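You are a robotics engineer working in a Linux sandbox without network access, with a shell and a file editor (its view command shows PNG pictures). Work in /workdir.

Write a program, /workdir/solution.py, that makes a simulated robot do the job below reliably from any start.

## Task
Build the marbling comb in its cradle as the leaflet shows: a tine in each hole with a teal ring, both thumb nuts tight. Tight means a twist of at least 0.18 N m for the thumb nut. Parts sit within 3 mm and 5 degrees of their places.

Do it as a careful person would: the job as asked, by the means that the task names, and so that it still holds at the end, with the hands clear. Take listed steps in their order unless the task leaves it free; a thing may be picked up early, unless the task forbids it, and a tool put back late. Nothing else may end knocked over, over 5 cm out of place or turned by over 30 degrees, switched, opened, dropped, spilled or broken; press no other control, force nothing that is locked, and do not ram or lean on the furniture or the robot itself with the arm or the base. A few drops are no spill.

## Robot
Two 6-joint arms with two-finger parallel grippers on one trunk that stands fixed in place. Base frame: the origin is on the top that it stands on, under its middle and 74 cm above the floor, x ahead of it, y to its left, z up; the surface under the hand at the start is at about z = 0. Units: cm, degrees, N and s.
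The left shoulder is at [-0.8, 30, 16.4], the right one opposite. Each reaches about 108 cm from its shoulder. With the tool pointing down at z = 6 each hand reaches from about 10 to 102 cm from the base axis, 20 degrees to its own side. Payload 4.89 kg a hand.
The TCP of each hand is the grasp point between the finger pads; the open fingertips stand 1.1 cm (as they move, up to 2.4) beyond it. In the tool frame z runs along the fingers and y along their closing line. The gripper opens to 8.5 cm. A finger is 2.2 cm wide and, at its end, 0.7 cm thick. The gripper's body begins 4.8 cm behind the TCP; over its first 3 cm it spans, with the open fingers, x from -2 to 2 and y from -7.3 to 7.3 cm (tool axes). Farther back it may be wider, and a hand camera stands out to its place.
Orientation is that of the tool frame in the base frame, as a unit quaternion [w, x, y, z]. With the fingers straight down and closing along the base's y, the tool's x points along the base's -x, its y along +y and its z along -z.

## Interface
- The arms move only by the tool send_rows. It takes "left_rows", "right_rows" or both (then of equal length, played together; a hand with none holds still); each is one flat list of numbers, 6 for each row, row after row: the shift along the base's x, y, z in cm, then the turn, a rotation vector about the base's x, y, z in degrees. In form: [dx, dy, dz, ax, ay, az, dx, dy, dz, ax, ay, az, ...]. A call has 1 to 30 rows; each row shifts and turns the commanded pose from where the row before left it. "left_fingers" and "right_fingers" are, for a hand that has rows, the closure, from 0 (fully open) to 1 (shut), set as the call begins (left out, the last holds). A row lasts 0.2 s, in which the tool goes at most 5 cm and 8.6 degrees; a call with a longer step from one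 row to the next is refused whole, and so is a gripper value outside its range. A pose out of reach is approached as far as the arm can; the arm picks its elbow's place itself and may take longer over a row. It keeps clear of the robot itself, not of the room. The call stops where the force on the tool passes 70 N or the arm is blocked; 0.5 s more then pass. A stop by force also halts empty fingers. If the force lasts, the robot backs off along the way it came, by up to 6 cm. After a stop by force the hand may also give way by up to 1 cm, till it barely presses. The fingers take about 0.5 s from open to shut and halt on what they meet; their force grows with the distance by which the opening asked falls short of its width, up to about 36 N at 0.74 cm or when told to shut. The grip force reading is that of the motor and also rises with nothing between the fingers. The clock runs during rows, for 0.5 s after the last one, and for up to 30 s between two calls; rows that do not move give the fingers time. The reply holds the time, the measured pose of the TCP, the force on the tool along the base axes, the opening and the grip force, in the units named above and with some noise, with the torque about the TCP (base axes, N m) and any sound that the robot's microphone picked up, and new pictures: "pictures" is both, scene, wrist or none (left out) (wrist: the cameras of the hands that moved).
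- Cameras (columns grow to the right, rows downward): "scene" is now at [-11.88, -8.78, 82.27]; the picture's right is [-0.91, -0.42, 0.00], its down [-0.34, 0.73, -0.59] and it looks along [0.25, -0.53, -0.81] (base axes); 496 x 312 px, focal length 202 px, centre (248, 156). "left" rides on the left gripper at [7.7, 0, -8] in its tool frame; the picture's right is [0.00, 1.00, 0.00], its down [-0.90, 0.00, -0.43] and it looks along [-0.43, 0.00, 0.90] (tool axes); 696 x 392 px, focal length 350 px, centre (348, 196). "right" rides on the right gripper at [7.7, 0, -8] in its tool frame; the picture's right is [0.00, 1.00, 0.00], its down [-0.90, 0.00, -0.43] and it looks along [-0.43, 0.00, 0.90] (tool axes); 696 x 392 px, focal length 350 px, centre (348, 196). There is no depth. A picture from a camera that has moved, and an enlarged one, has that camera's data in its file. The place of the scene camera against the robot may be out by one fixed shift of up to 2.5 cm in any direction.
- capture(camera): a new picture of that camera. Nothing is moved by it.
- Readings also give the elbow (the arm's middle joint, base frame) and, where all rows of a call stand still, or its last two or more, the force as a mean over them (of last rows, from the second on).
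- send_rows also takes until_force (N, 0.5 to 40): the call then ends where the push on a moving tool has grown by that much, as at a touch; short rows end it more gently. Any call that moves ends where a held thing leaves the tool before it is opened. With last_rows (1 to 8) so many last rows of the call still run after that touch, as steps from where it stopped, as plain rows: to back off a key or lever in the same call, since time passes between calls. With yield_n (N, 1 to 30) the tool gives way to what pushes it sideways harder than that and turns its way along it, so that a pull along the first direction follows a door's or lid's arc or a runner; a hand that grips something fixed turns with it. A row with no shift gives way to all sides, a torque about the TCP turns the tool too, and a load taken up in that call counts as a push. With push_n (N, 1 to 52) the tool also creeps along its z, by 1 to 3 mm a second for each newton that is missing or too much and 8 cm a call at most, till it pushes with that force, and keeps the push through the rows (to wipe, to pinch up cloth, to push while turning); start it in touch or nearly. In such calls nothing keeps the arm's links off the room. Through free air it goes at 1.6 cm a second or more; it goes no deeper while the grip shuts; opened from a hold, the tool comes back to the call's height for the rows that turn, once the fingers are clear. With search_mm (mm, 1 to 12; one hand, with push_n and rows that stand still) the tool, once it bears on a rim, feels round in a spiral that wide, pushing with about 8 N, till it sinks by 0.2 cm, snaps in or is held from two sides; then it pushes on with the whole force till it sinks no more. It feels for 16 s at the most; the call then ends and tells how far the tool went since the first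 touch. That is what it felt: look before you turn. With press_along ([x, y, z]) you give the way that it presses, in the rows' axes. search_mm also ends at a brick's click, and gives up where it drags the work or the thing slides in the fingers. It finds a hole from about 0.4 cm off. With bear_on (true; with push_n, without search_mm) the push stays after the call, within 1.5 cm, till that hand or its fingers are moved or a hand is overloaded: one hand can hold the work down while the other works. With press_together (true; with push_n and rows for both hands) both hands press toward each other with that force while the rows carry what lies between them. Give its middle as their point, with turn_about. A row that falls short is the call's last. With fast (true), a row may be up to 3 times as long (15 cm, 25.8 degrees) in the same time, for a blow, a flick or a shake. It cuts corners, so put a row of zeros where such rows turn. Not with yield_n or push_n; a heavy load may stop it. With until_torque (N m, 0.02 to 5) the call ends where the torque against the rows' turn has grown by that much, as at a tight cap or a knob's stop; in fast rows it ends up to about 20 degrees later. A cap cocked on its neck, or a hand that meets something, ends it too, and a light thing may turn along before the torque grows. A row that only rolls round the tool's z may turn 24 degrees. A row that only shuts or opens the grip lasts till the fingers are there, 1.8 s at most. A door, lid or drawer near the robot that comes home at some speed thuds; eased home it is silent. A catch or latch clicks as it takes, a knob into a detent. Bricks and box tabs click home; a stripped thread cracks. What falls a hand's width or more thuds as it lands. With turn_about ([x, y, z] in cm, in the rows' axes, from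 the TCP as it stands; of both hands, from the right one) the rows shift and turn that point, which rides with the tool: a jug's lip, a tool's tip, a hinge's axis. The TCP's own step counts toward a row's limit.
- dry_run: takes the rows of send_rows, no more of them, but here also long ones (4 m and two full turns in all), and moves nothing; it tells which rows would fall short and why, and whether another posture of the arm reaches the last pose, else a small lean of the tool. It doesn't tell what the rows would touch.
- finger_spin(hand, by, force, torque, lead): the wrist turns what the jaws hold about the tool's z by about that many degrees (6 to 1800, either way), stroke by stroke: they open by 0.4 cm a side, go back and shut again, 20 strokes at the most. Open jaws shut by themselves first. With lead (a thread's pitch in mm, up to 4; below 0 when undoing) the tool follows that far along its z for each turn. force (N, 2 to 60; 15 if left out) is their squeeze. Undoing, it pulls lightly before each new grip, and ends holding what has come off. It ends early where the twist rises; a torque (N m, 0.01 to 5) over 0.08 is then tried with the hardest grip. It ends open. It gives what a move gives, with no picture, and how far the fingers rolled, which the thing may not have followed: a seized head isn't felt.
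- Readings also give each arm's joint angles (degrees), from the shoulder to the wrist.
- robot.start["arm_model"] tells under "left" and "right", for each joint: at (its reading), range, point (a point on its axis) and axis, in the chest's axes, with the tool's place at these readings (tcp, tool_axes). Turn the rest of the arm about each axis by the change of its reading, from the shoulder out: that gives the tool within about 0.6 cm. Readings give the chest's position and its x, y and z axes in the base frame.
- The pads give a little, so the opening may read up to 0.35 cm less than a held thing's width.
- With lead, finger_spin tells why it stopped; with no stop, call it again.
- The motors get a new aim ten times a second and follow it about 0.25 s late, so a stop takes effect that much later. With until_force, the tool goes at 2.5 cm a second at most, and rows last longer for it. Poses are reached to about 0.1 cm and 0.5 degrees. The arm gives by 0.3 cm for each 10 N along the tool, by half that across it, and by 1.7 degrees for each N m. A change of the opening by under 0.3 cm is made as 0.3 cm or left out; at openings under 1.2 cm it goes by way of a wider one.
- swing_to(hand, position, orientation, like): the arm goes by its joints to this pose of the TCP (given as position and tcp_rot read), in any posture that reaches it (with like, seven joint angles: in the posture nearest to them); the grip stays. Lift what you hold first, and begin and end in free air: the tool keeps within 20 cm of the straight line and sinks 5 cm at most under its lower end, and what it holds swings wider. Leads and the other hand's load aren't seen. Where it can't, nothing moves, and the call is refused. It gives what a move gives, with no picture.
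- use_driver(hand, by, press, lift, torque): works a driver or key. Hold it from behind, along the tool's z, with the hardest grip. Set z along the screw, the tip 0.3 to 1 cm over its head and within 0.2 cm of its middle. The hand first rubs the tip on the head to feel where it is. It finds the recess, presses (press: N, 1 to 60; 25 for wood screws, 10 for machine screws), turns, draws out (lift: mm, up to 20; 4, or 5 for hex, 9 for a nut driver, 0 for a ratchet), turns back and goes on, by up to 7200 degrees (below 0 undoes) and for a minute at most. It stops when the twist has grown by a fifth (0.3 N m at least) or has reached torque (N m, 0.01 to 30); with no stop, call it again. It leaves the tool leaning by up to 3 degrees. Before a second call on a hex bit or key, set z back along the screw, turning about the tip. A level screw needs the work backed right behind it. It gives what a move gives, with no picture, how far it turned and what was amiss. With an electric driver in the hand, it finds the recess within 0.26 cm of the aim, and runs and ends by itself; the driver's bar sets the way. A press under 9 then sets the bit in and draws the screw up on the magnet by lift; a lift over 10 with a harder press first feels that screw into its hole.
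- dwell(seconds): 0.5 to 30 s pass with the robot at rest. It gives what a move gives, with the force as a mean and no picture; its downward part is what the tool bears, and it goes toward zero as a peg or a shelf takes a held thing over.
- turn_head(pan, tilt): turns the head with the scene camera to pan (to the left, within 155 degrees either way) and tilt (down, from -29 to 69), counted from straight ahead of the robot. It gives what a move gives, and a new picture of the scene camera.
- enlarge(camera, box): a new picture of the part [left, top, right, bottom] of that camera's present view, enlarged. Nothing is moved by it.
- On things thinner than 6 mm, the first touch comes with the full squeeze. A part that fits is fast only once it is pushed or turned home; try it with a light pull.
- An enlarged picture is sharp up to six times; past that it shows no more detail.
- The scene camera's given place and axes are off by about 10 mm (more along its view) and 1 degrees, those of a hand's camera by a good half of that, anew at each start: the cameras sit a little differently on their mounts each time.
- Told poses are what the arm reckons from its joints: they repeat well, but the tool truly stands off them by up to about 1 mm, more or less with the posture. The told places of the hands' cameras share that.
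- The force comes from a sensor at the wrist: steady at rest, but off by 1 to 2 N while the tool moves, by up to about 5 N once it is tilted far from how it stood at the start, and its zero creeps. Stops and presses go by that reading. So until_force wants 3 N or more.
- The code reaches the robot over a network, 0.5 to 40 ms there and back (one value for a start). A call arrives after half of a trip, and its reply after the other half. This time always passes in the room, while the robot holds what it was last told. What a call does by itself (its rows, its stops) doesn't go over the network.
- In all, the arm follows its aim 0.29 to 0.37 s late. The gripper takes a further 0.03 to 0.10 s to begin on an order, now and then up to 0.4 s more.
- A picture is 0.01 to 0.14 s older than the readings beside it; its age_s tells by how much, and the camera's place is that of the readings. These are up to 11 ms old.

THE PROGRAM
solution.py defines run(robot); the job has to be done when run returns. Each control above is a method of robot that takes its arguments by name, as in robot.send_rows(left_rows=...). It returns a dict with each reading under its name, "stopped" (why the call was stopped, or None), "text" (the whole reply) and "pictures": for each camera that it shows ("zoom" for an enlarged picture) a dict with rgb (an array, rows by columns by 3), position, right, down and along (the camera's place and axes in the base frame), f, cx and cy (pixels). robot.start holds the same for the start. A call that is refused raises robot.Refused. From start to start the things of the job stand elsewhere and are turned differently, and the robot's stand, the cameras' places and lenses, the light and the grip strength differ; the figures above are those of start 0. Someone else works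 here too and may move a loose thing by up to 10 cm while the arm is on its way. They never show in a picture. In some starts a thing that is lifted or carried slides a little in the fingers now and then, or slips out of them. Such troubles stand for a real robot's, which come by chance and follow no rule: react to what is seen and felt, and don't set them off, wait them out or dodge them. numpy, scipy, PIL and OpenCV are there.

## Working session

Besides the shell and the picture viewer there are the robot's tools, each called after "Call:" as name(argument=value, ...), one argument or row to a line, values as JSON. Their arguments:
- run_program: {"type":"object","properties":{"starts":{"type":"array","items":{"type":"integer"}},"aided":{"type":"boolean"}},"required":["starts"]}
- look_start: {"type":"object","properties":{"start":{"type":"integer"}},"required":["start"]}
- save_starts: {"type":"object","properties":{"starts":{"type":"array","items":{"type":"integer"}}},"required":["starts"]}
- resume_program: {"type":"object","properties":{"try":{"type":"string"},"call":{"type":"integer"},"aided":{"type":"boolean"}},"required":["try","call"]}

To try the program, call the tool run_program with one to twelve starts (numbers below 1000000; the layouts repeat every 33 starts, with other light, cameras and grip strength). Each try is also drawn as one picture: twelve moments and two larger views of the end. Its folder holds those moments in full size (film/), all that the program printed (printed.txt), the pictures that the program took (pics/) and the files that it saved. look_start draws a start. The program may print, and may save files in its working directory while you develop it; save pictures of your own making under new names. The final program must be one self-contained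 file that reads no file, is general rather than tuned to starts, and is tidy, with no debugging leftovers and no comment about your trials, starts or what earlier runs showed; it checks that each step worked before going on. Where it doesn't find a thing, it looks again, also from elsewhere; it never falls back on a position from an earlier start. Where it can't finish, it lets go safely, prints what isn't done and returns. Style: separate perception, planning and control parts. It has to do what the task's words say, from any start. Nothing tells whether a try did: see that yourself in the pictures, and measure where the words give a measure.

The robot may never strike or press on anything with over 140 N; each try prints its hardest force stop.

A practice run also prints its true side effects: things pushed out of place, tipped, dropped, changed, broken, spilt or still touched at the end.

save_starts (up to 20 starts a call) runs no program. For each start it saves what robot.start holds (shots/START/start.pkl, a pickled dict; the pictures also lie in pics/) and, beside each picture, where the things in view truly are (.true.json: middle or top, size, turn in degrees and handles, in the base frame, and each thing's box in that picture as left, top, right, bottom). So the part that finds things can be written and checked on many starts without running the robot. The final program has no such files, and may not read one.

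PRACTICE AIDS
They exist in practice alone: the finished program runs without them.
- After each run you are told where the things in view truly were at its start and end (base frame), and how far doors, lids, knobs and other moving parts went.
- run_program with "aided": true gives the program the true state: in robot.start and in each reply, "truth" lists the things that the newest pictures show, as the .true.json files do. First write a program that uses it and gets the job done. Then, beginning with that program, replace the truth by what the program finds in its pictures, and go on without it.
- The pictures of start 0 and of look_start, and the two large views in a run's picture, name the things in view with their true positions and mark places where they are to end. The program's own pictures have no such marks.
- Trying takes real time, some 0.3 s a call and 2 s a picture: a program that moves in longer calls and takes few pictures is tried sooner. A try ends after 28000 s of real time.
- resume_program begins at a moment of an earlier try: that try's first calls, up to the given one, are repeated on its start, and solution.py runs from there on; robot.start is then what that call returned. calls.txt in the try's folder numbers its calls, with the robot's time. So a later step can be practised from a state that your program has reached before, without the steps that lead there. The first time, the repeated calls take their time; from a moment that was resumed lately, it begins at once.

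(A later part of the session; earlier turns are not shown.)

```bash
cd /workdir/dev; wc -l parts/*; cat parts/10_geometry* parts/20_robot*
```

```text
  199 parts/10_geometry.py
  139 parts/20_robot.py
  266 parts/30_parts.py
  275 parts/40_perception.py
   94 parts/45_stock.py
   42 parts/46_checks.py
  376 parts/50_planning.py
  154 parts/60_control.py
  442 parts/70_job.py
 1987 total
"""Builds the marbling comb in its cradle: spine, tines, handle bar, thumb nuts.

Sections: geometry, robot model, parts, perception, planning, control, job.
Units are cm, degrees, N and N m.  A pose is a 4 x 4 matrix in the base frame;
most functions also take whole arrays of poses.
"""

from contextlib import contextmanager
from dataclasses import dataclass, field
from functools import cache

import cv2
import numpy as np
from scipy.ndimage import gaussian_filter1d, map_coordinates
from scipy.optimize import linear_sum_assignment
from scipy.sparse.csgraph import dijkstra
from scipy.spatial import ConvexHull
from scipy.spatial.transform import Rotation


class Failure(Exception):
    """A step did not work out."""


class Dropped(Failure):
    """The held part has left the fingers."""


# =============================================================================
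# Geometry
# =============================================================================

UP = np.array([0.0, 0.0, 1.0])


def vec(x, y, z):
    return np.stack(np.broadcast_arrays(x, y, z), -1).astype(float)


def dot(a, b):
    return np.einsum("...i,...i->...", a, b)


def norm(a):
    return np.sqrt(dot(a, a))


def unit(a):
    return a / (norm(a)[..., None] + 1e-12)


def frame(axes, origin):
    shape = np.broadcast_shapes(np.shape(axes)[:-2], np.shape(origin)[:-1])
    pose = np.zeros(shape + (4, 4))
    pose[..., :3, :3], pose[..., :3, 3], pose[..., 3, 3] = axes, origin, 1.0
    return pose


def shift(x=0.0, y=0.0, z=0.0):
    return frame(np.eye(3), vec(x, y, z))


def twist(step):
    """The pose for a shift and a rotation vector, six numbers in all."""
    step = np.asarray(step, float)
    turns = Rotation.from_rotvec(step[..., 3:].reshape(-1, 3), degrees=True)
    return frame(turns.as_matrix().reshape(step.shape[:-1] + (3, 3)), step[..., :3])


def turn(x=0.0, y=0.0, z=0.0):
    rotation = vec(x, y, z)
    return twist(np.concatenate([0 * rotation, rotation], -1))


def flat(x, y, yaw=0.0, z=0.0):
    """An upright pose."""
    return shift(x, y, z) @ turn(z=yaw)


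def inverse(pose):
    return np.linalg.inv(pose)


def origin(pose):
    return pose[..., :3, 3]


def yaw_of(pose):
    return np.degrees(np.arctan2(pose[..., 1, 0], pose[..., 0, 0]))


def tilt_of(pose):
    return np.degrees(np.arccos(np.clip(pose[..., 2, 2], -1, 1)))


def carry(pose, points):
    """Points (n x 3) given in a frame, as seen from outside it."""
    return np.asarray(points, float) @ np.swapaxes(pose[..., :3, :3], -1, -2) + pose[..., None, :3, 3]


def step_between(start, end):
    """Shift and rotation vector, in base axes, that lead from one pose to another."""
    axes = end[..., :3, :3] @ np.swapaxes(start[..., :3, :3], -1, -2)
    rotation = Rotation.from_matrix(axes.reshape(-1, 3, 3)).as_rotvec(degrees=True)
    return np.concatenate([origin(end) - origin(start), rotation.reshape(axes.shape[:-1])], -1)


def between(start, end, fractions):
    """Poses on the straight way from start to end."""
    steps = np.asarray(fractions)[:, None] * step_between(start, end)
    return frame(twist(steps)[:, :3, :3] @ start[:3, :3], origin(start) + steps[:, :3])


def grid(*axes):
    """Every combination of the given values, one flat array for each axis."""
    return [a.ravel() for a in np.meshgrid(*axes, indexing="ij")]


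def segment_distance(a, b, c, d):
    """Distance between the segments a-b and c-d."""
    u, v, w = b - a, d - c, a - c
    uu, uv, vv, uw, vw = dot(u, u) + 1e-9, dot(u, v), dot(v, v) + 1e-9, dot(u, w), dot(v, w)
    s = np.clip((uv * vw - vv * uw) / (uu * vv - uv * uv + 1e-9), 0, 1)
    t = np.clip((uv * s + vw) / vv, 0, 1)
    s = np.clip((uv * t - uw) / uu, 0, 1)
    return norm(w + s[..., None] * u - t[..., None] * v)


@dataclass
class Capsules:
    """Rounded rods from a to b (... x k x 3) with k radii."""

    a: np.ndarray
    b: np.ndarray
    radius: np.ndarray

    @classmethod
    def of(cls, rods):
        ends = np.broadcast_arrays(*[np.asarray(end, float) for rod in rods for end in rod[:2]])
        return cls(np.stack(ends[0::2], -2), np.stack(ends[1::2], -2), np.array([rod[2] for rod in rods], float))

    def rods(self):
        return [(self.a[..., k, :], self.b[..., k, :], r) for k, r in enumerate(self.radius)]

    def __add__(self, other):
        return Capsules.of(self.rods() + other.rods())

    def __getitem__(self, index):
        return Capsules(self.a[..., index, :], self.b[..., index, :], self.radius[index])

    def moved(self, pose):
        return Capsules(carry(pose, self.a), carry(pose, self.b), self.radius)

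    def gaps(self, other):
        """For each of these rods, the gap to the nearest of the other ones."""
        distance = segment_distance(self.a[..., :, None, :], self.b[..., :, None, :],
                                    other.a[..., None, :, :], other.b[..., None, :, :])
        return (distance - other.radius).min(-1) - self.radius

    def spheres(self):
        """Centres and radii of balls strung closely along the rods."""
        centres, radii = [], []
        for a, b, radius in self.rods():
            count = int(np.ceil(np.nanmax(norm(b - a), initial=0.0) / max(radius, 0.6))) + 1
            centres.append(a[..., None, :] + np.linspace(0, 1, count)[:, None] * (b - a)[..., None, :])
            radii += [radius] * count
        return np.concatenate(centres, -2), np.array(radii)


@dataclass
class Box:
    """A block with its middle at pose and the given half sizes."""

    pose: np.ndarray
    half: np.ndarray

    @classmethod
    def standing(cls, length, width, bottom, top, x=0.0, y=0.0):
        return cls(shift(x, y, (bottom + top) / 2), np.array([length, width, top - bottom]) / 2)

    def moved(self, pose):
        return Box(pose @ self.pose, self.half)

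    def local(self, points):
        return (points - origin(self.pose)) @ self.pose[:3, :3]

    def distance(self, points):
        over = np.abs(self.local(points)) - self.half
        return norm(np.maximum(over, 0)) + np.minimum(over.max(-1), 0)

    def blocks(self, eye, points):
        """Whether the block lies between the eye and each point."""
        start = self.local(eye)
        way = self.local(points) - start + 1e-9
        near, far = (-self.half - start) / way, (self.half - start) / way
        enter, leave = np.minimum(near, far).max(-1), np.maximum(near, far).min(-1)
        return (enter < leave) & (leave > 0) & (enter < 1)


# =============================================================================
# Robot model
# =============================================================================

SIDES = ("left", "right")
OTHER = {"left": "right", "right": "left"}
FULL_OPENING = 8.5
CAMERA = frame(np.array([[0, -0.902, -0.431], [1, 0, 0], [0, -0.431, 0.902]]), [7.7, 0, -8])
HEAD_COLUMN = Capsules.of([((0, 0, 0), (0, 0, 4.7), 4.5), ((-7, 0, 9), (4, 0, 9), 1.5),
                           ((0, 0, 10), (-14, 0, 70), 1.0), ((-4, 0, 10), (-14.5, 0, 70), 1.5),
                           ((-13, 0, 76), (-13, 0, 84), 10.0)])
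KEEP_OUT = 1.0  # the robot's own control holds its links this far apart, or up to 1.2 more


def finger_reach(opening):
    """How far the fingertips stand beyond the TCP."""
    return float(np.interp(opening, [0, 1.3, 2.5, 4.25, 6.5, 8.5], [2.42, 2.45, 2.39, 2.24, 1.8, 1.12]))


def finger_boxes(opening):
    """The fingers and the links behind them, in the tool frame."""
    tip, side = finger_reach(opening), opening / 2
    return [box for s in (-1, 1) for box in (
        Box.standing(2.2, 0.75, tip - 4.0, tip, y=s * (side + 0.375)),
        Box.standing(2.2, 1.6, tip - 6.0, tip - 1.8, y=s * (side + 0.8)),
        Box.standing(3.9, 5.6, -9.0, tip - 5.0, y=s * (side / 2 + 3.2)))]


def hand_shape(opening):
    """The hand at its true size, in the tool frame: the four fingertip rods first."""
    tip, side = finger_reach(opening), opening / 2
    span = 4.6 + 0.12 * opening
    rods = [((x, s * (side + 0.37), tip - 0.37), (x, s * (side + 0.37), tip - 2.4), 0.42)
            for s in (-1, 1) for x in (-0.73, 0.73)]
    for s in (-1, 1):
        rods += [((0, s * (side + 0.7), tip - 2.8), (0, s * (side + 1.4), tip - 5.2), 1.2),
                 ((0, s * (side + 1.4), tip - 5.8), (0, s * span, -6.5), 1.9)]
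    rods += [((0, -span, -7.5), (0, span, -7.5), 2.0), ((0, 0, -9.5), (0, 0, -14), 4.3),
             ((7.9, -1, -10), (7.9, 1, -10), 2.6)]
    return Capsules.of(rods)


def hand_keep_out(opening):
    """The hand as the robot's own control keeps it clear of the robot."""
    span, side, tip = 4.1 + 0.24 * opening, opening / 2, finger_reach(opening) - 1.6
    return Capsules.of([((0, 0, -14), (0, 0, -9.9), 4.3), ((0, -span, -6.2), (0, span, -6.2), 1.2),
                        ((0, side + 1, -4), (0, side, tip), 0.7), ((0, -side - 1, -4), (0, -side, tip), 0.7),
                        ((7.9, 0, -10.5), (7.9, 0, -10.5), 1.2)])


class Arm:
    """Kinematics and shape of one arm, elbow up and wrist over the hand.

    The left arm mirrors the right one, so both are reckoned as a right arm.
    """

    SHOULDER = np.array([6.0, -42.0, 16.4])
    UPPER, FORE, OFFSET, LINK, HAND = 42.5, 39.2, 13.4, 10.0, 24.2
    LOWEST = np.array([-170.0, -95, 2, -66, -170, -175])
    HIGHEST = np.array([170.0, 112, 164, 273, 170, 175])
    # Links: foot, column, shoulder, its bulge, upper arm, elbow, forearm and three at the wrist.
    SOLID = np.array([9.5, 6.3, 7.3, 7.8, 5.0, 6.9, 3.8, 5.4, 3.9, 4.3])  # radii at which they bump into things
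    VISIBLE = np.array([7.6, 6.0, 6.0, 5.0, 5.0, 6.0, 4.0, 4.2, 4.2, 4.2])
    ROOT, MOVING, WRIST, SHOULDERS, OUTER = slice(0, 5), slice(2, None), slice(7, None), slice(2, 4), slice(4, None)

    def __init__(self, side):
        self.mirror = np.array([1.0, 1.0 if side == "right" else -1.0, 1.0])
        self.foot = self.SHOULDER * self.mirror * [1, 1, 0]

    @staticmethod
    def _axes(heading, pitch):
        """Directions aside from the arm's plane, and forward and down in it."""
        ahead, aside = vec(np.cos(heading), np.sin(heading), 0), vec(-np.sin(heading), np.cos(heading), 0)
        cos, sin = np.cos(pitch)[..., None], np.sin(pitch)[..., None]
        return aside, cos * ahead - sin * UP, -sin * ahead - cos * UP

    def _chain(self, joints):
        q = np.radians(np.moveaxis(np.asarray(joints, float), -1, 0))
        elbow = self.SHOULDER - self.UPPER * self._axes(q[0], q[1])[2]
        wrist = elbow - self.FORE * self._axes(q[0], q[1] + q[2])[2]
        aside, forward, down = self._axes(q[0], q[1] + q[2] - q[3])
        cos5, sin5, cos6, sin6 = (f(a)[..., None] for a in q[4:] for f in (np.cos, np.sin))
        z = sin5 * down + cos5 * aside
        x = sin6 * (sin5 * aside - cos5 * down) - cos6 * forward
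        return elbow, wrist, aside, forward, x, z

    def pose(self, joints):
        _, wrist, aside, forward, x, z = self._chain(joints)
        place = wrist + self.OFFSET * aside + self.LINK * forward + self.HAND * z
        x, z = x * self.mirror, z * self.mirror
        return frame(np.stack([x, np.cross(z, x), z], -1), place * self.mirror)

    def joints(self, pose):
        """The joint angles for a pose of the TCP; not-a-number where it is out of reach."""
        x, z = pose[..., :3, 0] * self.mirror, pose[..., :3, 2] * self.mirror
        reach = origin(pose) * self.mirror - self.HAND * z - self.SHOULDER
        with np.errstate(invalid="ignore", divide="ignore"):
            heading = np.arctan2(reach[..., 1], reach[..., 0]) - np.arcsin(self.OFFSET / norm(reach[..., :2]))
            heading = (heading + np.pi) % (2 * np.pi) - np.pi
            aside, ahead, _ = self._axes(heading, np.zeros_like(heading))
            pitch = np.arctan2(-dot(z, ahead), -z[..., 2])
            _, forward, down = self._axes(heading, pitch)
            q5 = np.arccos(np.clip(dot(z, aside), -1, 1))
            q6 = np.arctan2(dot(x, aside) * np.sin(q5) - dot(x, down) * np.cos(q5), -dot(x, forward))
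            wrist = reach - self.LINK * forward
            out, up = dot(wrist, ahead), wrist[..., 2]
            q3 = np.arccos((out ** 2 + up ** 2 - self.UPPER ** 2 - self.FORE ** 2) / (2 * self.UPPER * self.FORE))
            q2 = np.arctan2(out, up) - np.arctan2(self.FORE * np.sin(q3), self.UPPER + self.FORE * np.cos(q3))
        return np.degrees(np.stack([heading, q2, q3, q2 + q3 - pitch, q5, q6], -1))

    def links(self, joints, radii=SOLID):
        elbow, wrist, aside, forward, _, z = self._chain(joints)
        shoulder, turning = self.SHOULDER, wrist + self.OFFSET * aside
        hand, root, along = turning + self.LINK * forward, shoulder + 13.8 * aside, unit(elbow - shoulder)
        ends = [(shoulder - 16.4 * UP, shoulder - 12.6 * UP), (shoulder - 16 * UP, shoulder + 1.5 * UP),
                (shoulder + 3.8 * aside, shoulder + 15.8 * aside), (root - along, root + 3 * along),
                (root, elbow + 13.8 * aside),
                (elbow + 2.7 * aside, elbow + 16 * aside), (elbow + 0.7 * aside, wrist + 0.7 * aside),
                (wrist - 1.3 * aside, wrist + 12.7 * aside), (turning - forward, hand + forward),
                (hand - 1.8 * z, hand + 8.2 * z)]
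        return Capsules.of([(a * self.mirror, b * self.mirror, r) for (a, b), r in zip(ends, radii)])

    def slack(self, joints):
        """About how many cm the arm stands from its joint stops and singular postures."""
        _, wrist, _, forward, _, _ = self._chain(joints)
        out = dot(wrist + self.LINK * forward - self.SHOULDER, self._axes(np.radians(joints[..., 0]), np.zeros(()))[1])
        stops = np.minimum(joints - self.LOWEST, self.HIGHEST - joints).min(-1)
        return np.min([(stops - 1.5) / 1.5, (joints[..., 2] - 14) / 5, (60 - np.abs(joints[..., 4] - 90)) / 4,
                       (out - 7) / 2], 0)


ARMS = {side: Arm(side) for side in SIDES}


def tool_axes(yaw, lean):
    """Fingers down, the camera facing along yaw; then leant so that the fingers point that way."""
    return turn(z=yaw) @ turn(y=180 - np.asarray(lean, float))
```

```bash
cd /workdir/dev; cat parts/30_parts* parts/40_perception*
```

```text
# =============================================================================
# Parts
# =============================================================================

SEAT_HEIGHT, GUIDE_HEIGHT = 4.8, 1.0  # the cradle bears the spine at this height, between guides
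SPINE_TOP, BAR_TOP = 1.4, 1.2
STUD_X, STUD_TOP = 10.4, 4.8
SHANK, HEAD, TINE_TOP = 4.8, 5.3, 5.8
LYING_TILT = 6.5  # of a tine that lies on its tip and its head
HOLDER_FLOOR, HOLDER_TOP = 0.4, 2.8
NUT_TOP = 1.4
NUT_CATCH = 0.6  # how far a nut slips over its stud before the thread begins
BAR_SEAT = SPINE_TOP + TINE_TOP - SHANK  # the bar lies on the tines' heads
NUT_DOWN = BAR_SEAT + BAR_TOP
PITCH = 0.1
HOLES = [(x, y) for x in np.arange(-7.5, 8, 3) for y in (-0.9, 0.9)]
HOLDER_HOLES = [(x, 0.0) for x in (-4.0, 0.0, 4.0)]
STUDS = (-STUD_X, STUD_X)


def oblong(length, width, z, x=0.0, y=0.0):
    return vec(x + length / 2 * np.array([1, 1, -1, -1]), y + width / 2 * np.array([1, -1, -1, 1]), z)


def circle(radius, z, x=0.0, y=0.0, count=24):
    angles = np.arange(count) * 2 * np.pi / count
    return vec(x + radius * np.cos(angles), y + radius * np.sin(angles), z)


def dots(xs, ys, z):
    return vec(*grid(xs, ys), z)


def rim(length, width, z, spacing):
    """Points round an oblong."""
    xs, ys = (np.linspace(-size / 2, size / 2, int(size / spacing) + 2) for size in (length, width))
    return np.concatenate([dots(xs[1:-1], ys[[0, -1]], z), dots(xs[[0, -1]], ys, z)])


class Solid:
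    """A convex piece or a flat mark whose outline is looked for in pictures.

    The cue names what sets it off from what lies around it; a telling outline has to show.
    """

    def __init__(self, cue, *layers, telling=True):
        self.cue, self.corners, self.telling = cue, np.concatenate(layers), telling


@dataclass
class Marks:
    """Points of a thing at rest that have a paint (weight over 0), or beside it that have not (below 0)."""

    paint: str
    points: np.ndarray
    weight: float


@dataclass
class Hold:
    """How a part is handled."""

    width: float  # between the pads
    opening: float
    lowest: float  # height of the fingertips on the part
    offsets: tuple  # from its middle, along it
    touch: float  # a push that tells that it has met something
    rods: Capsules  # its shape while carried


@dataclass(eq=False)
class Kind:
    name: str
    size: float  # half its length
    period: float  # it looks the same after a turn by this much; 0 if it is round
    solids: list
    boxes: list
    marks: list = field(default_factory=list)
    hold: Hold = None
    rest: np.ndarray = field(default_factory=shift)  # its pose as it lies on the table

    def headings(self, step):
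        """The ways that it can be turned as it lies on the table."""
        return np.arange(0, 360 if tilt_of(self.rest) > 1 else self.period or step, step)


def plank_rods(z):
    return [((-11.4, y, z), (11.4, y, z), z + 0.1) for y in (-1.35, 0, 1.35)]


PLANK_DOTS = [0, -3, 3, -6, 6, -9, 9, -11.3, 11.3], [0, -1.2, 1.2]

SPINE = Kind(
    "spine", 12.0, 180,
    solids=[Solid("warm", oblong(24, 4, 0), oblong(24, 4, SPINE_TOP))]
    + [Solid("dark", circle(0.22, SPINE_TOP, x, y), telling=False) for x, y in HOLES]
    + [Solid("cool", circle(0.74, SPINE_TOP, x, y), telling=False) for x, y in HOLES]
    + [Solid("cool", circle(0.3, SPINE_TOP, x), circle(0.3, STUD_TOP - 0.15, x), circle(0.18, STUD_TOP, x),
             telling=False) for x in STUDS],
    boxes=[Box.standing(24, 4, 0, SPINE_TOP)] + [Box.standing(0.6, 0.6, SPINE_TOP, STUD_TOP, x) for x in STUDS],
    marks=[Marks("wood", dots(*PLANK_DOTS, SPINE_TOP), 1.0), Marks("wood", rim(26.4, 6.4, 0.7, 3), -1.0),
           Marks("teal", vec(*np.transpose(HOLES), SPINE_TOP), 1.0)],
    hold=Hold(4.0, 5.6, 0.25, (0, -2.5, 2.5), 12.0, Capsules.of(
        plank_rods(SPINE_TOP / 2) + [((x, 0, SPINE_TOP), (x, 0, STUD_TOP - 0.3), 0.4) for x in STUDS])))

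BAR = Kind(
    "handle bar", 12.0, 180,
    solids=[Solid("warm", oblong(24, 4, 0), oblong(24, 4, BAR_TOP)),
            Solid("any", oblong(10.8, 2.2, BAR_TOP), oblong(10.8, 2.2, 3.3), oblong(10.2, 1.6, 3.6), telling=False)]
    + [Solid("dark", circle(0.36, BAR_TOP, x), telling=False) for x in STUDS],
    boxes=[Box.standing(24, 4, 0, BAR_TOP), Box.standing(10.8, 2.2, BAR_TOP, 3.6)],
    marks=[Marks("walnut", dots(*PLANK_DOTS, BAR_TOP), 1.0), Marks("walnut", rim(26.4, 6.4, 0.6, 3), -1.0)],
    hold=Hold(2.2, 4.2, BAR_TOP + 0.4, (0, -2.0, 2.0), 8.0, Capsules.of(
        plank_rods(BAR_TOP / 2) + [((-4.4, 0, 2.5), (4.4, 0, 2.5), 1.2)])))

NUT = Kind(
    "thumb nut", 1.3, 0,
    solids=[Solid("warm", circle(1.21, 0.35), circle(1.3, 0.45), circle(1.3, NUT_TOP - 0.1), circle(1.21, NUT_TOP)),
            Solid("dark", circle(0.34, NUT_TOP))],
    boxes=[Box.standing(2.5, 2.5, 0, NUT_TOP)],
    marks=[Marks("brass", circle(0.8, 1.0, count=8), 1.0), Marks("brass", circle(2.4, 0.7, count=10), -1.0)],
    hold=Hold(2.6, 3.8, 0.25, (0,), 6.0, Capsules.of([((0, 0, 0.7), (0, 0, 0.7), 1.4)])))

TINE = Kind(
    "tine", 2.9, 0,
    solids=[Solid("any", circle(0.6, SHANK), circle(0.6, TINE_TOP - 0.1), circle(0.5, TINE_TOP)),
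            Solid("any", circle(0.08, 0), circle(0.2, 0.5), circle(0.2, SHANK)),
            Solid("any", circle(0.51, TINE_TOP), telling=False)],
    boxes=[Box.standing(1.15, 1.15, SHANK, TINE_TOP), Box.standing(0.4, 0.4, 0, SHANK)],
    marks=[Marks("metal", dots([-0.25, 0.25], [-0.3, 0.3], 1.0), 0.5), Marks("metal", dots(np.arange(1, 5, 0.5), [0], 0.4), 0.5),
           Marks("metal", dots([1.5, 2.5, 3.5, 4.5], [-0.9, 0.9], 0.3), -0.6),
           Marks("metal", np.concatenate([dots([-0.3, 0.3], [-1.3, 1.3], 0.6), dots([-1.3, 6.0], [0], 0.4)]), -0.4)],
    hold=Hold(1.2, 2.4, SHANK - 0.1, (0,), 4.0, Capsules.of([((0, 0, 0.3), (0, 0, HEAD), 0.4)])),
    rest=shift(z=0.655) @ turn(y=LYING_TILT - 90) @ turn(z=180) @ shift(z=-HEAD))

HOLDER = Kind(
    "tine holder", 5.8, 180,
    solids=[Solid("warm", oblong(11.6, 5.4, 0), oblong(11.6, 5.4, HOLDER_TOP))],
    boxes=[Box.standing(11.6, 5.4, 0, HOLDER_TOP)],
    marks=[Marks("wood", dots([-2, 2, -5, 5], [0, -1.9, 1.9], HOLDER_TOP), 1.0),
           Marks("wood", rim(14.6, 8.4, 1.4, 2.5), -1.0)])

GUIDES = [guide for s in (-1, 1) for guide in (
    (0.8, 5.8, s * 12.45, 0), (2.8, 0.8, s * 10.6, -2.45), (2.8, 0.8, s * 10.6, 2.45))]
CRADLE = Kind(
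    "cradle", 14.5, 180,
    solids=[Solid("dark", oblong(28.95, 8, 0), oblong(28.95, 8, 0.95))]
    + [Solid("cool", oblong(length, width, SEAT_HEIGHT, x, y), oblong(length, width, SEAT_HEIGHT + 0.55, x, y),
             oblong(length - 0.5, width - 0.5, SEAT_HEIGHT + GUIDE_HEIGHT, x, y)) for length, width, x, y in GUIDES]
    + [Solid("light", circle(0.36, 1.0, x, y), telling=False) for x in (-13.72, 13.72) for y in (-3, 3)],
    boxes=[Box.standing(29, 8, 0, 1.0)] + [Box.standing(3.6, 5.8, 1.0, SEAT_HEIGHT, x) for x in (-11.05, 11.05)]
    + [Box.standing(length, width, SEAT_HEIGHT, SEAT_HEIGHT + GUIDE_HEIGHT, x, y) for length, width, x, y in GUIDES],
    marks=[Marks("slate", dots([0, -4, 4, -8, 8, -13, 13], [0, -3, 3], 1.0), 1.0),
           Marks("slate", rim(32, 11, 0.4, 4), -1.0),
           Marks("blue", np.concatenate([dots([-12.45, 12.45], [-2, 0, 2], 5.4),
                                         dots([-11.2, -10, 10, 11.2], [-2.45, 2.45], 5.4)]), 1.0)])


def on_board(*points):
    """Points of the leaflet's page, from the middle of its foot."""
    return carry(BOARD, vec(*np.transpose(points), 0))


BOARD = shift(y=-9.9) @ turn(x=60)
LEAFLET = Kind(
    "leaflet", 21.0, 360,
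    solids=[Solid("paper", on_board((-21, 0.7), (21, 0.7), (21, 30.7), (-21, 30.7)), telling=False),
            Solid("dark", on_board((5.8, 5.1), (19.6, 5.1), (19.6, 8.9), (5.8, 8.9))),
            Solid("dark", on_board((-9.4, 7), (2.8, 4), (4.3, 6.3), (3, 8.9), (-0.1, 10.2), (-4.8, 11.1), (-8, 10.6))),
            Solid("dark", on_board((-19.6, 20.6), (-11.5, 18.7), (-10.6, 20.3), (-11.4, 21.4), (-19, 22.8)),
                  telling=False)],
    boxes=[Box.standing(42, 30.7, -4, 0, y=15.35).moved(BOARD), Box.standing(42, 10.6, 0, 15, y=4.4)],
    marks=[Marks("ink", on_board((10, 7), (15, 7), (6.8, 7), (18.6, 7), (12.5, 5.9), (12.5, 8.1), (-7.5, 7.4), (-4, 6.7),
                                 (1.5, 5.4), (-2.5, 9.5), (-18.3, 21.2), (-15, 20.4), (-12, 20)), 1.0),
           Marks("ink", on_board((8, 3), (13, 3), (18, 3), (8, 11), (13, 11), (18, 11), (-7, 4), (-2, 3), (2, 12),
                                 (-5, 13), (-11, 8), (-17, 17), (-12, 16.5), (-14, 24), (3, 16), (12, 16)), -1.0)])


@dataclass(eq=False)
class Thing:
    """Something on the table; it moves along with the thing that it sits in."""

    kind: Kind
    local: np.ndarray
    base: "Thing" = None

    @property
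    def pose(self):
        return self.local if self.base is None else self.base.pose @ self.local

    def put(self, pose):
        self.local = pose if self.base is None else inverse(self.base.pose) @ pose

    def boxes(self):
        return [box.moved(self.pose) for box in self.kind.boxes]

    def middle(self):
        return origin(self.pose @ self.kind.boxes[0].pose)


@dataclass
class Seat:
    """A place for a part: in a base or, without one, on the table."""

    base: Thing
    local: np.ndarray
    depth: float = 0.0  # how far the part sinks into it
    falls: tuple = (0.0,)  # the last of that way, which it may go by itself where the fingers have no room

    @property
    def pose(self):
        return self.local if self.base is None else self.base.pose @ self.local


def holder_seats(holder):
    return [Seat(holder, shift(x, y, HOLDER_FLOOR), HOLDER_TOP - HOLDER_FLOOR, (0.15, 0.45))
            for x, y in HOLDER_HOLES]


def spine_seat(cradle):
    return Seat(cradle, shift(z=SEAT_HEIGHT), GUIDE_HEIGHT)


def tine_seats(spine, holes):
    return [Seat(spine, shift(x, y, SPINE_TOP - SHANK), SHANK, (0.45, 0.95, 1.35)) for x, y in holes]


def bar_seat(spine):
    return Seat(spine, shift(z=BAR_SEAT), STUD_TOP - BAR_SEAT)


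def nut_seats(spine):
    return [Seat(spine, shift(x, 0, STUD_TOP - NUT_CATCH), NUT_CATCH) for x in STUDS]


class World:
    """What is known to stand on the table."""

    def __init__(self):
        self.things = []
        self.bare = np.zeros((0, 3))  # points, 1 cm apart, at which nothing unknown stands

    def all(self, kind):
        return [thing for thing in self.things if thing.kind is kind]

    def boxes(self, but=()):
        return [box for thing in self.things if thing not in but for box in thing.boxes()]

    @contextmanager
    def supposing(self, without=(), added=()):
        things = self.things
        self.things = [thing for thing in things if thing not in without] + list(added)
        try:
            yield
        finally:
            self.things = things

    def supposing_built(self, parts):
        """The world with these parts in the place of those of their kinds."""
        return self.supposing([thing for part in parts for thing in self.all(part.kind)], parts)

    def occupant(self, seat):
        return next((thing for thing in self.things if thing.base is seat.base
                     and norm(origin(thing.local) - origin(seat.local)) < 1.0), None)


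# =============================================================================
# Perception
# =============================================================================

# Paints as log(red / green) and log(blue / green) against the grey of the table, and their spreads.
PAINTS = {"wood": (0.24, -0.46, 0.14, 0.2), "walnut": (0.38, -0.22, 0.16, 0.14), "brass": (0.22, -1.0, 0.24, 0.34),
          "teal": (-0.8, -0.03, 0.4, 0.2), "blue": (-0.55, 0.36, 0.28, 0.18), "grey": (0.0, 0.0, 0.13, 0.17),
          "steel": (0.0, 0.0, 0.2, 0.25)}
LEAST_STEP = {"warm": 0.16, "cool": 0.16, "dark": 0.16, "light": 0.14, "paper": 0.08, "any": 0.08}
SIGHT = 90.0  # things are looked for up to this far from the camera
ON_TABLE = np.array([3.0, 3.0, 1e-3, 1e-3, 1e-3, 30.0])  # how far a fit may move a thing, for each freedom
UNCALIBRATED = np.array([3.0, 3.0, 0.7, 1.0, 1.0, 30.0])
ANY_WAY = np.array([1.0, 1.0, 1.0, 5.0, 5.0, 5.0])
NEARLY_KNOWN = np.array([0.2, 0.2, 0.15, 0.4, 0.4, 0.5])
AS_GRIPPED = np.array([0.12, 0.1, 0.015, 1.2, 1.2, 0.6])
SLID = np.array([0.5, 0.1, 0.3, 1.2, 6.0, 0.6])
PADS = (0, 0, 1.7)  # where the pads bear on a part, in the tool frame
MOUNT_ERROR = np.array([0.5, 0.5, 0.5, 0.6, 0.6, 0.6])
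WANTED = {LEAFLET: 1, CRADLE: 1, SPINE: 1, HOLDER: 2, BAR: 1, NUT: 2}
LEAST_WORTH = 0.09


class View:
    """One picture, with the place of its camera and the pieces of the robot that stand before it."""

    def __init__(self, side, picture, mount, fingers, links, whole=None):
        axes = Rotation.from_matrix(np.stack([picture[key] for key in ("right", "down", "along")], 1))
        self.told = frame(axes.as_matrix(), np.array(picture["position"], float))
        self.focal, self.centre = picture["f"], np.array([picture["cx"], picture["cy"]]) - 0.5
        self.side, self.mount, self.fingers, self.links = side, mount, fingers, links
        self.colours = cv2.GaussianBlur(picture["rgb"].astype(np.float32), (0, 0), 0.7)
        logs = np.log(self.colours + 10)
        self.size = np.array(logs.shape[1::-1])
        light, tint = logs.mean(-1), logs[..., ::2] - logs[..., 1:2]
        if whole is None:
            grey = (norm(tint) < 0.2) & (light > np.quantile(light, 0.3))
            self.table = (np.median(light[grey]), np.median(tint[grey], 0)) if grey.any() else (light.mean(), 0)
        else:
            self.table = whole.table
        self.light, self.tint = light - self.table[0], tint - self.table[1]

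    @property
    def pose(self):
        return self.told @ twist(self.mount)

    def project(self, points, mount=None):
        camera = self.pose if mount is None else self.told @ twist(mount)
        local = (points - origin(camera)) @ camera[:3, :3]
        return local[..., :2] / np.maximum(local[..., 2:], 0.1) * self.focal + self.centre

    def ground(self, pixels, z):
        """The points at height z that these pixels look at."""
        rays = vec(*np.moveaxis((pixels - self.centre) / self.focal, -1, 0), 1) @ self.pose[:3, :3].T
        return origin(self.pose) + rays * ((z - self.pose[2, 3]) / np.minimum(rays[..., 2], -1e-3))[..., None]

    def scale(self, points):
        """Pixels for each cm at these points."""
        return self.focal / np.maximum((points - origin(self.pose)) @ self.pose[:3, 2], 1)

    def sees(self, points, boxes=()):
        eye, pixels = origin(self.pose), self.project(points)
        seen = ((pixels > 3) & (pixels < self.size - 4)).all(-1)
        seen[seen] = ~hidden(eye, points[seen], self.fingers + list(boxes), self.links)
        return seen

    def sample(self, image, pixels):
        flat_pixels = pixels.reshape(-1, 2)
        x, y = (np.clip(flat_pixels[:, k], 0, self.size[k] - 1) for k in (0, 1))
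        return map_coordinates(image, [y, x], order=1).reshape(pixels.shape[:-1])

    def paint(self, name):
        """For each pixel, how like that paint it is, from 0 to 1."""
        if name == "slate":
            return self.paint("grey") * np.clip((-0.25 - self.light) / 0.25, 0, 1)
        if name == "metal":
            shades = np.clip(128 + 80 * self.light, 0, 255).astype(np.uint8)
            around = cv2.medianBlur(shades, int(1.8 * self.focal / self.pose[2, 3]) * 2 + 1)
            return self.paint("steel") * np.clip(np.abs(shades - around.astype(float)) / 16, 0, 1)
        if name == "ink":
            return np.clip((-0.25 - self.light) / 0.3, 0, 1)
        red, blue, red_spread, blue_spread = PAINTS[name]
        off = ((self.tint[..., 0] - red) / red_spread) ** 2 + ((self.tint[..., 1] - blue) / blue_spread) ** 2
        return np.exp(-0.25 * off ** 2)

    def cue(self, name):
        """Pictures in which a solid with that cue is higher than its surroundings."""
        warmth = self.tint[..., 0] - self.tint[..., 1]
        return {"warm": [warmth], "cool": [-warmth], "dark": [-self.light], "light": [self.light],
                "paper": [self.light + warmth], "any": [self.light, 0.7 * warmth]}[name]


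def hidden(eye, points, boxes, links):
    """Whether a box or a link of the robot lies between the eye and each point."""
    near = points + 0.2 * unit(eye - points)
    behind = (segment_distance(eye[..., None, :], near[..., None, :], links.a, links.b) < links.radius).any(-1)
    for box in boxes:
        behind |= box.blocks(eye, near)
    return behind


@dataclass
class Trace:
    """Points on the outlines of a thing, and where a picture shows an edge for them."""

    view: View
    points: np.ndarray
    normals: np.ndarray
    pixels: np.ndarray
    found: np.ndarray
    telling: np.ndarray
    in_view: float

    def misfit(self, pose, mount=None):
        return dot(self.view.project(carry(pose, self.points), mount) - self.pixels, self.normals)

    def shown(self, pose):
        """The share of the telling outlines in view that the picture bears out; ends count as much as sides."""
        allowed = np.maximum(1.3, 0.06 * self.view.scale(carry(pose, self.points)))
        agrees = self.found & (np.abs(self.misfit(pose)) < allowed)
        lengthwise = unit(np.diff(self.view.project(carry(pose, [(0, 0, 0), (1, 0, 0)])), axis=0))
        ends = np.abs(dot(self.normals, lengthwise)) > 0.7
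        groups = [agrees[self.telling & these] for these in (ends, ~ends)]
        weights = [min(len(group), 8) for group in groups]
        return sum(group.mean() * w for group, w in zip(groups, weights) if w) / max(sum(weights), 1)


def outline(view, solid, pose):
    """Points along a solid's outline, in its own frame, with the outward direction in the picture."""
    pixels = view.project(carry(pose, solid.corners))
    hull = cv2.convexHull(pixels.astype(np.float32), returnPoints=False).ravel()
    ends = np.roll(hull, -1)
    sides = pixels[ends] - pixels[hull]
    way = np.concatenate([[0], np.cumsum(norm(sides))])
    count = int(np.clip(way[-1] / 5, 8, 160))
    along = (np.arange(count) + 0.5) / count * way[-1]
    side = np.clip(np.searchsorted(way, along) - 1, 0, len(hull) - 1)
    part = ((along - way[side]) / (norm(sides)[side] + 1e-9))[:, None]
    points = solid.corners[hull[side]] * (1 - part) + solid.corners[ends[side]] * part
    normals = unit(sides[side][:, ::-1] * [1, -1])
    return points, normals * np.sign(dot(normals, pixels[hull[side]] - pixels[hull].mean(0)))[:, None]


def find_edges(view, cue, pixels, normals, reach):
    """For each pixel the clearest edge of that cue along its normal, within reach pixels."""
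    offsets = np.arange(-np.ceil(reach) - 4, np.ceil(reach) + 4.1, 0.5)
    lines = pixels[:, None] + offsets[:, None] * normals[:, None]
    lines = lines + np.array([-1.5, 0, 1.5])[:, None, None, None] * (normals[:, ::-1] * [1, -1])[:, None]

    def falls(images):
        return np.stack([-8 * gaussian_filter1d(view.sample(image, lines).mean(0), 1.6, order=1, mode="nearest")
                         for image in images], -1)

    def best_peak(curves, around, width):
        near = (offsets[1:-1] - around) / width
        peaks = (curves[:, 1:-1] >= curves[:, :-2]) & (curves[:, 1:-1] > curves[:, 2:]) & (np.abs(near) <= 1)
        liking = peaks * np.clip(curves[:, 1:-1], 0, None) * np.exp(-near ** 2)
        best = liking.argmax(1) + 1
        before, at, after = (curves[np.arange(len(best)), best + k] for k in (-1, 0, 1))
        exact = offsets[best] + 0.25 * (before - after) / np.minimum(before - 2 * at + after, -1e-6)
        return exact, at * (liking.max(1) > 0)

    steps = falls(view.cue(cue))
    rough, step = best_peak(norm(steps) if cue == "any" else steps[..., 0], 0, reach)
    exact, contrast = best_peak(norm(falls(np.moveaxis(view.colours, -1, 0))), rough[:, None], 2.5)
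    found = step > LEAST_STEP[cue]
    return pixels + (found * np.where(contrast > 0, exact, rough))[:, None] * normals, found


def trace(view, kind, pose, error, boxes=(), solids=None):
    """Looks for a thing's outlines within error cm of where the pose puts them."""
    solids = [solid for solid in solids or kind.solids
              if solid.telling or np.ptp(solid.corners, axis=0).max() > 1.6 * error]
    outlines = [outline(view, solid, pose) for solid in solids]
    points, normals = (np.concatenate(column) for column in zip(*outlines))
    owner = np.repeat(np.arange(len(solids)), [len(line[0]) for line in outlines])
    cues, telling = (np.array([getattr(solid, key) for solid in solids])[owner] for key in ("cue", "telling"))
    places = carry(pose, points)
    own = [Box(pose @ box.pose, box.half * (1 if kind.period else [0.85, 0.85, 1]) - 0.1) for box in kind.boxes]
    seen = view.sees(places, own + list(boxes))
    reach = max(2.5, error * np.median(view.scale(places)))
    pixels, found = view.project(places), np.zeros(len(points), bool)
    for cue in set(cues[seen]):
        these = seen & (cues == cue)
        pixels[these], found[these] = find_edges(view, cue, pixels[these], normals[these], reach)
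    in_view = seen[telling].mean() if telling.any() else seen.mean()
    return Trace(view, points[seen], normals[seen], pixels[seen], found[seen], telling[seen], in_view)


@dataclass
class Fit:
    pose: np.ndarray
    shown: float  # share of the outlines in view that the pictures bear out
    in_view: float
    doubt: float  # how far its ends may be off, level
    traces: list

    @property
    def worth(self):
        """How much this fit speaks for the thing being there."""
        return (self.shown - 0.72) * self.in_view ** 2 if self.in_view > 0.4 else 0.0


def fit(views, kind, guess, error, freedom=ON_TABLE, boxes=(), pivot=None, solids=None):
    """Moves a thing's pose till its outlines lie on the pictures' edges.

    The freedoms are those of the pivot, a frame in the thing's own; if none is given, of the table under it.
    """
    pivot = inverse(kind.rest) if pivot is None else pivot
    if not kind.period and abs((guess @ pivot)[:3, 2] @ guess[:3, 2]) > 0.99:
        freedom = freedom * [1, 1, 1, 1, 1, 1e-3]

    def posed(x):
        return guess @ pivot @ twist(x * freedom) @ inverse(pivot)

    x, spread = np.zeros(6), np.eye(6)
    for reach in np.geomspace(error, min(error, 0.12), 5):
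        traces = [trace(view, kind, posed(x), reach, boxes, solids) for view in views]
        noise = [max(0.5, 0.25 * reach * view.scale(origin(guess))) for view in views]

        def misfits(x):
            pose = posed(x)
            return np.concatenate([t.misfit(pose)[t.found] / n for t, n in zip(traces, noise)])

        x, spread = robust_solve(misfits, x)
    pose = posed(x)
    traces = [trace(view, kind, pose, min(error, 0.12), boxes, solids) for view in views]
    weights = [t.telling.sum() + 1e-6 for t in traces]
    doubt = np.sqrt(np.diag(spread)) * freedom
    return Fit(pose, np.average([t.shown(pose) for t in traces], weights=weights), max(t.in_view for t in traces),
               norm(doubt[:2]) + np.radians(doubt[5]) * kind.size * (kind.period > 0), traces)


def robust_solve(misfits, x):
    """Least squares that discounts outliers; each unknown is expected within 1 of 0. Also gives the covariance."""
    for _ in range(4):
        now = misfits(x)
        slopes = np.stack([(misfits(x + 1e-4 * axis) - now) / 1e-4 for axis in np.eye(len(x))], 1)
        weighted = slopes.T / (1 + (now / 2) ** 2) ** 2 / 4
        spread = np.linalg.inv(weighted @ slopes + np.eye(len(x)))
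        x = x - spread @ (weighted @ now + x)
    return x, spread


def propose(view, kind, boxes, z=0.0, count=4):
    """Rough poses at which the picture has a thing's paints."""
    step, anchor = 0.3 if kind is TINE else min(1.0, kind.size / 3), kind.marks[0].points[0]
    columns, rows = (np.arange(2, size, 4) for size in view.size)
    pixels = np.stack(grid(columns, rows), -1).astype(float)
    places = view.ground(pixels, z + anchor[2])
    clear = view.sees(places, boxes) & (norm(places - origin(view.pose)) < SIGHT)
    clear_image = cv2.resize(clear.reshape(len(columns), -1).T.astype(np.uint8), tuple(view.size.tolist()),
                             interpolation=cv2.INTER_NEAREST)
    blur = 0.25 * step * view.focal / view.pose[2, 3]
    paints = {marks.paint: cv2.GaussianBlur(view.paint(marks.paint), (0, 0), blur) for marks in kind.marks}
    seeds = places[clear & (view.sample(paints[kind.marks[0].paint], pixels) > 0.3)]
    seeds = vec(*(np.unique(np.round(seeds[:, :2] / step), axis=0) * step).T, z + anchor[2])
    yaws = kind.headings(np.clip(70 / kind.size, 5, 10))
    scores = np.zeros((len(yaws), len(seeds)))
    for marks in kind.marks:
        image = np.where(clear_image > 0, paints[marks.paint], np.nan)
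        image[[0, -1]] = image[:, [0, -1]] = np.nan
        least = 0.75 * len(marks.points) if marks.weight > 0 else 1
        for row, yaw in zip(scores, yaws):
            at = view.project(seeds[:, None] + carry(turn(z=yaw), marks.points - anchor))
            at = np.clip(at + 0.5, 0, view.size - 1).astype(int)
            values = image[at[..., 1], at[..., 0]]
            row += marks.weight * np.nansum(values, 1) / np.maximum(np.isfinite(values).sum(1), least)
    poses = []
    while len(poses) < count and scores.max(initial=0) > 0.4:
        yaw, seed = np.unravel_index(scores.argmax(), scores.shape)
        poses.append(shift(*seeds[seed]) @ turn(z=yaws[yaw]) @ shift(*-anchor) @ kind.rest)
        scores[:, norm(seeds - seeds[seed]) < np.clip(kind.size / 2, 2.5, 6)] = 0
    return poses
```

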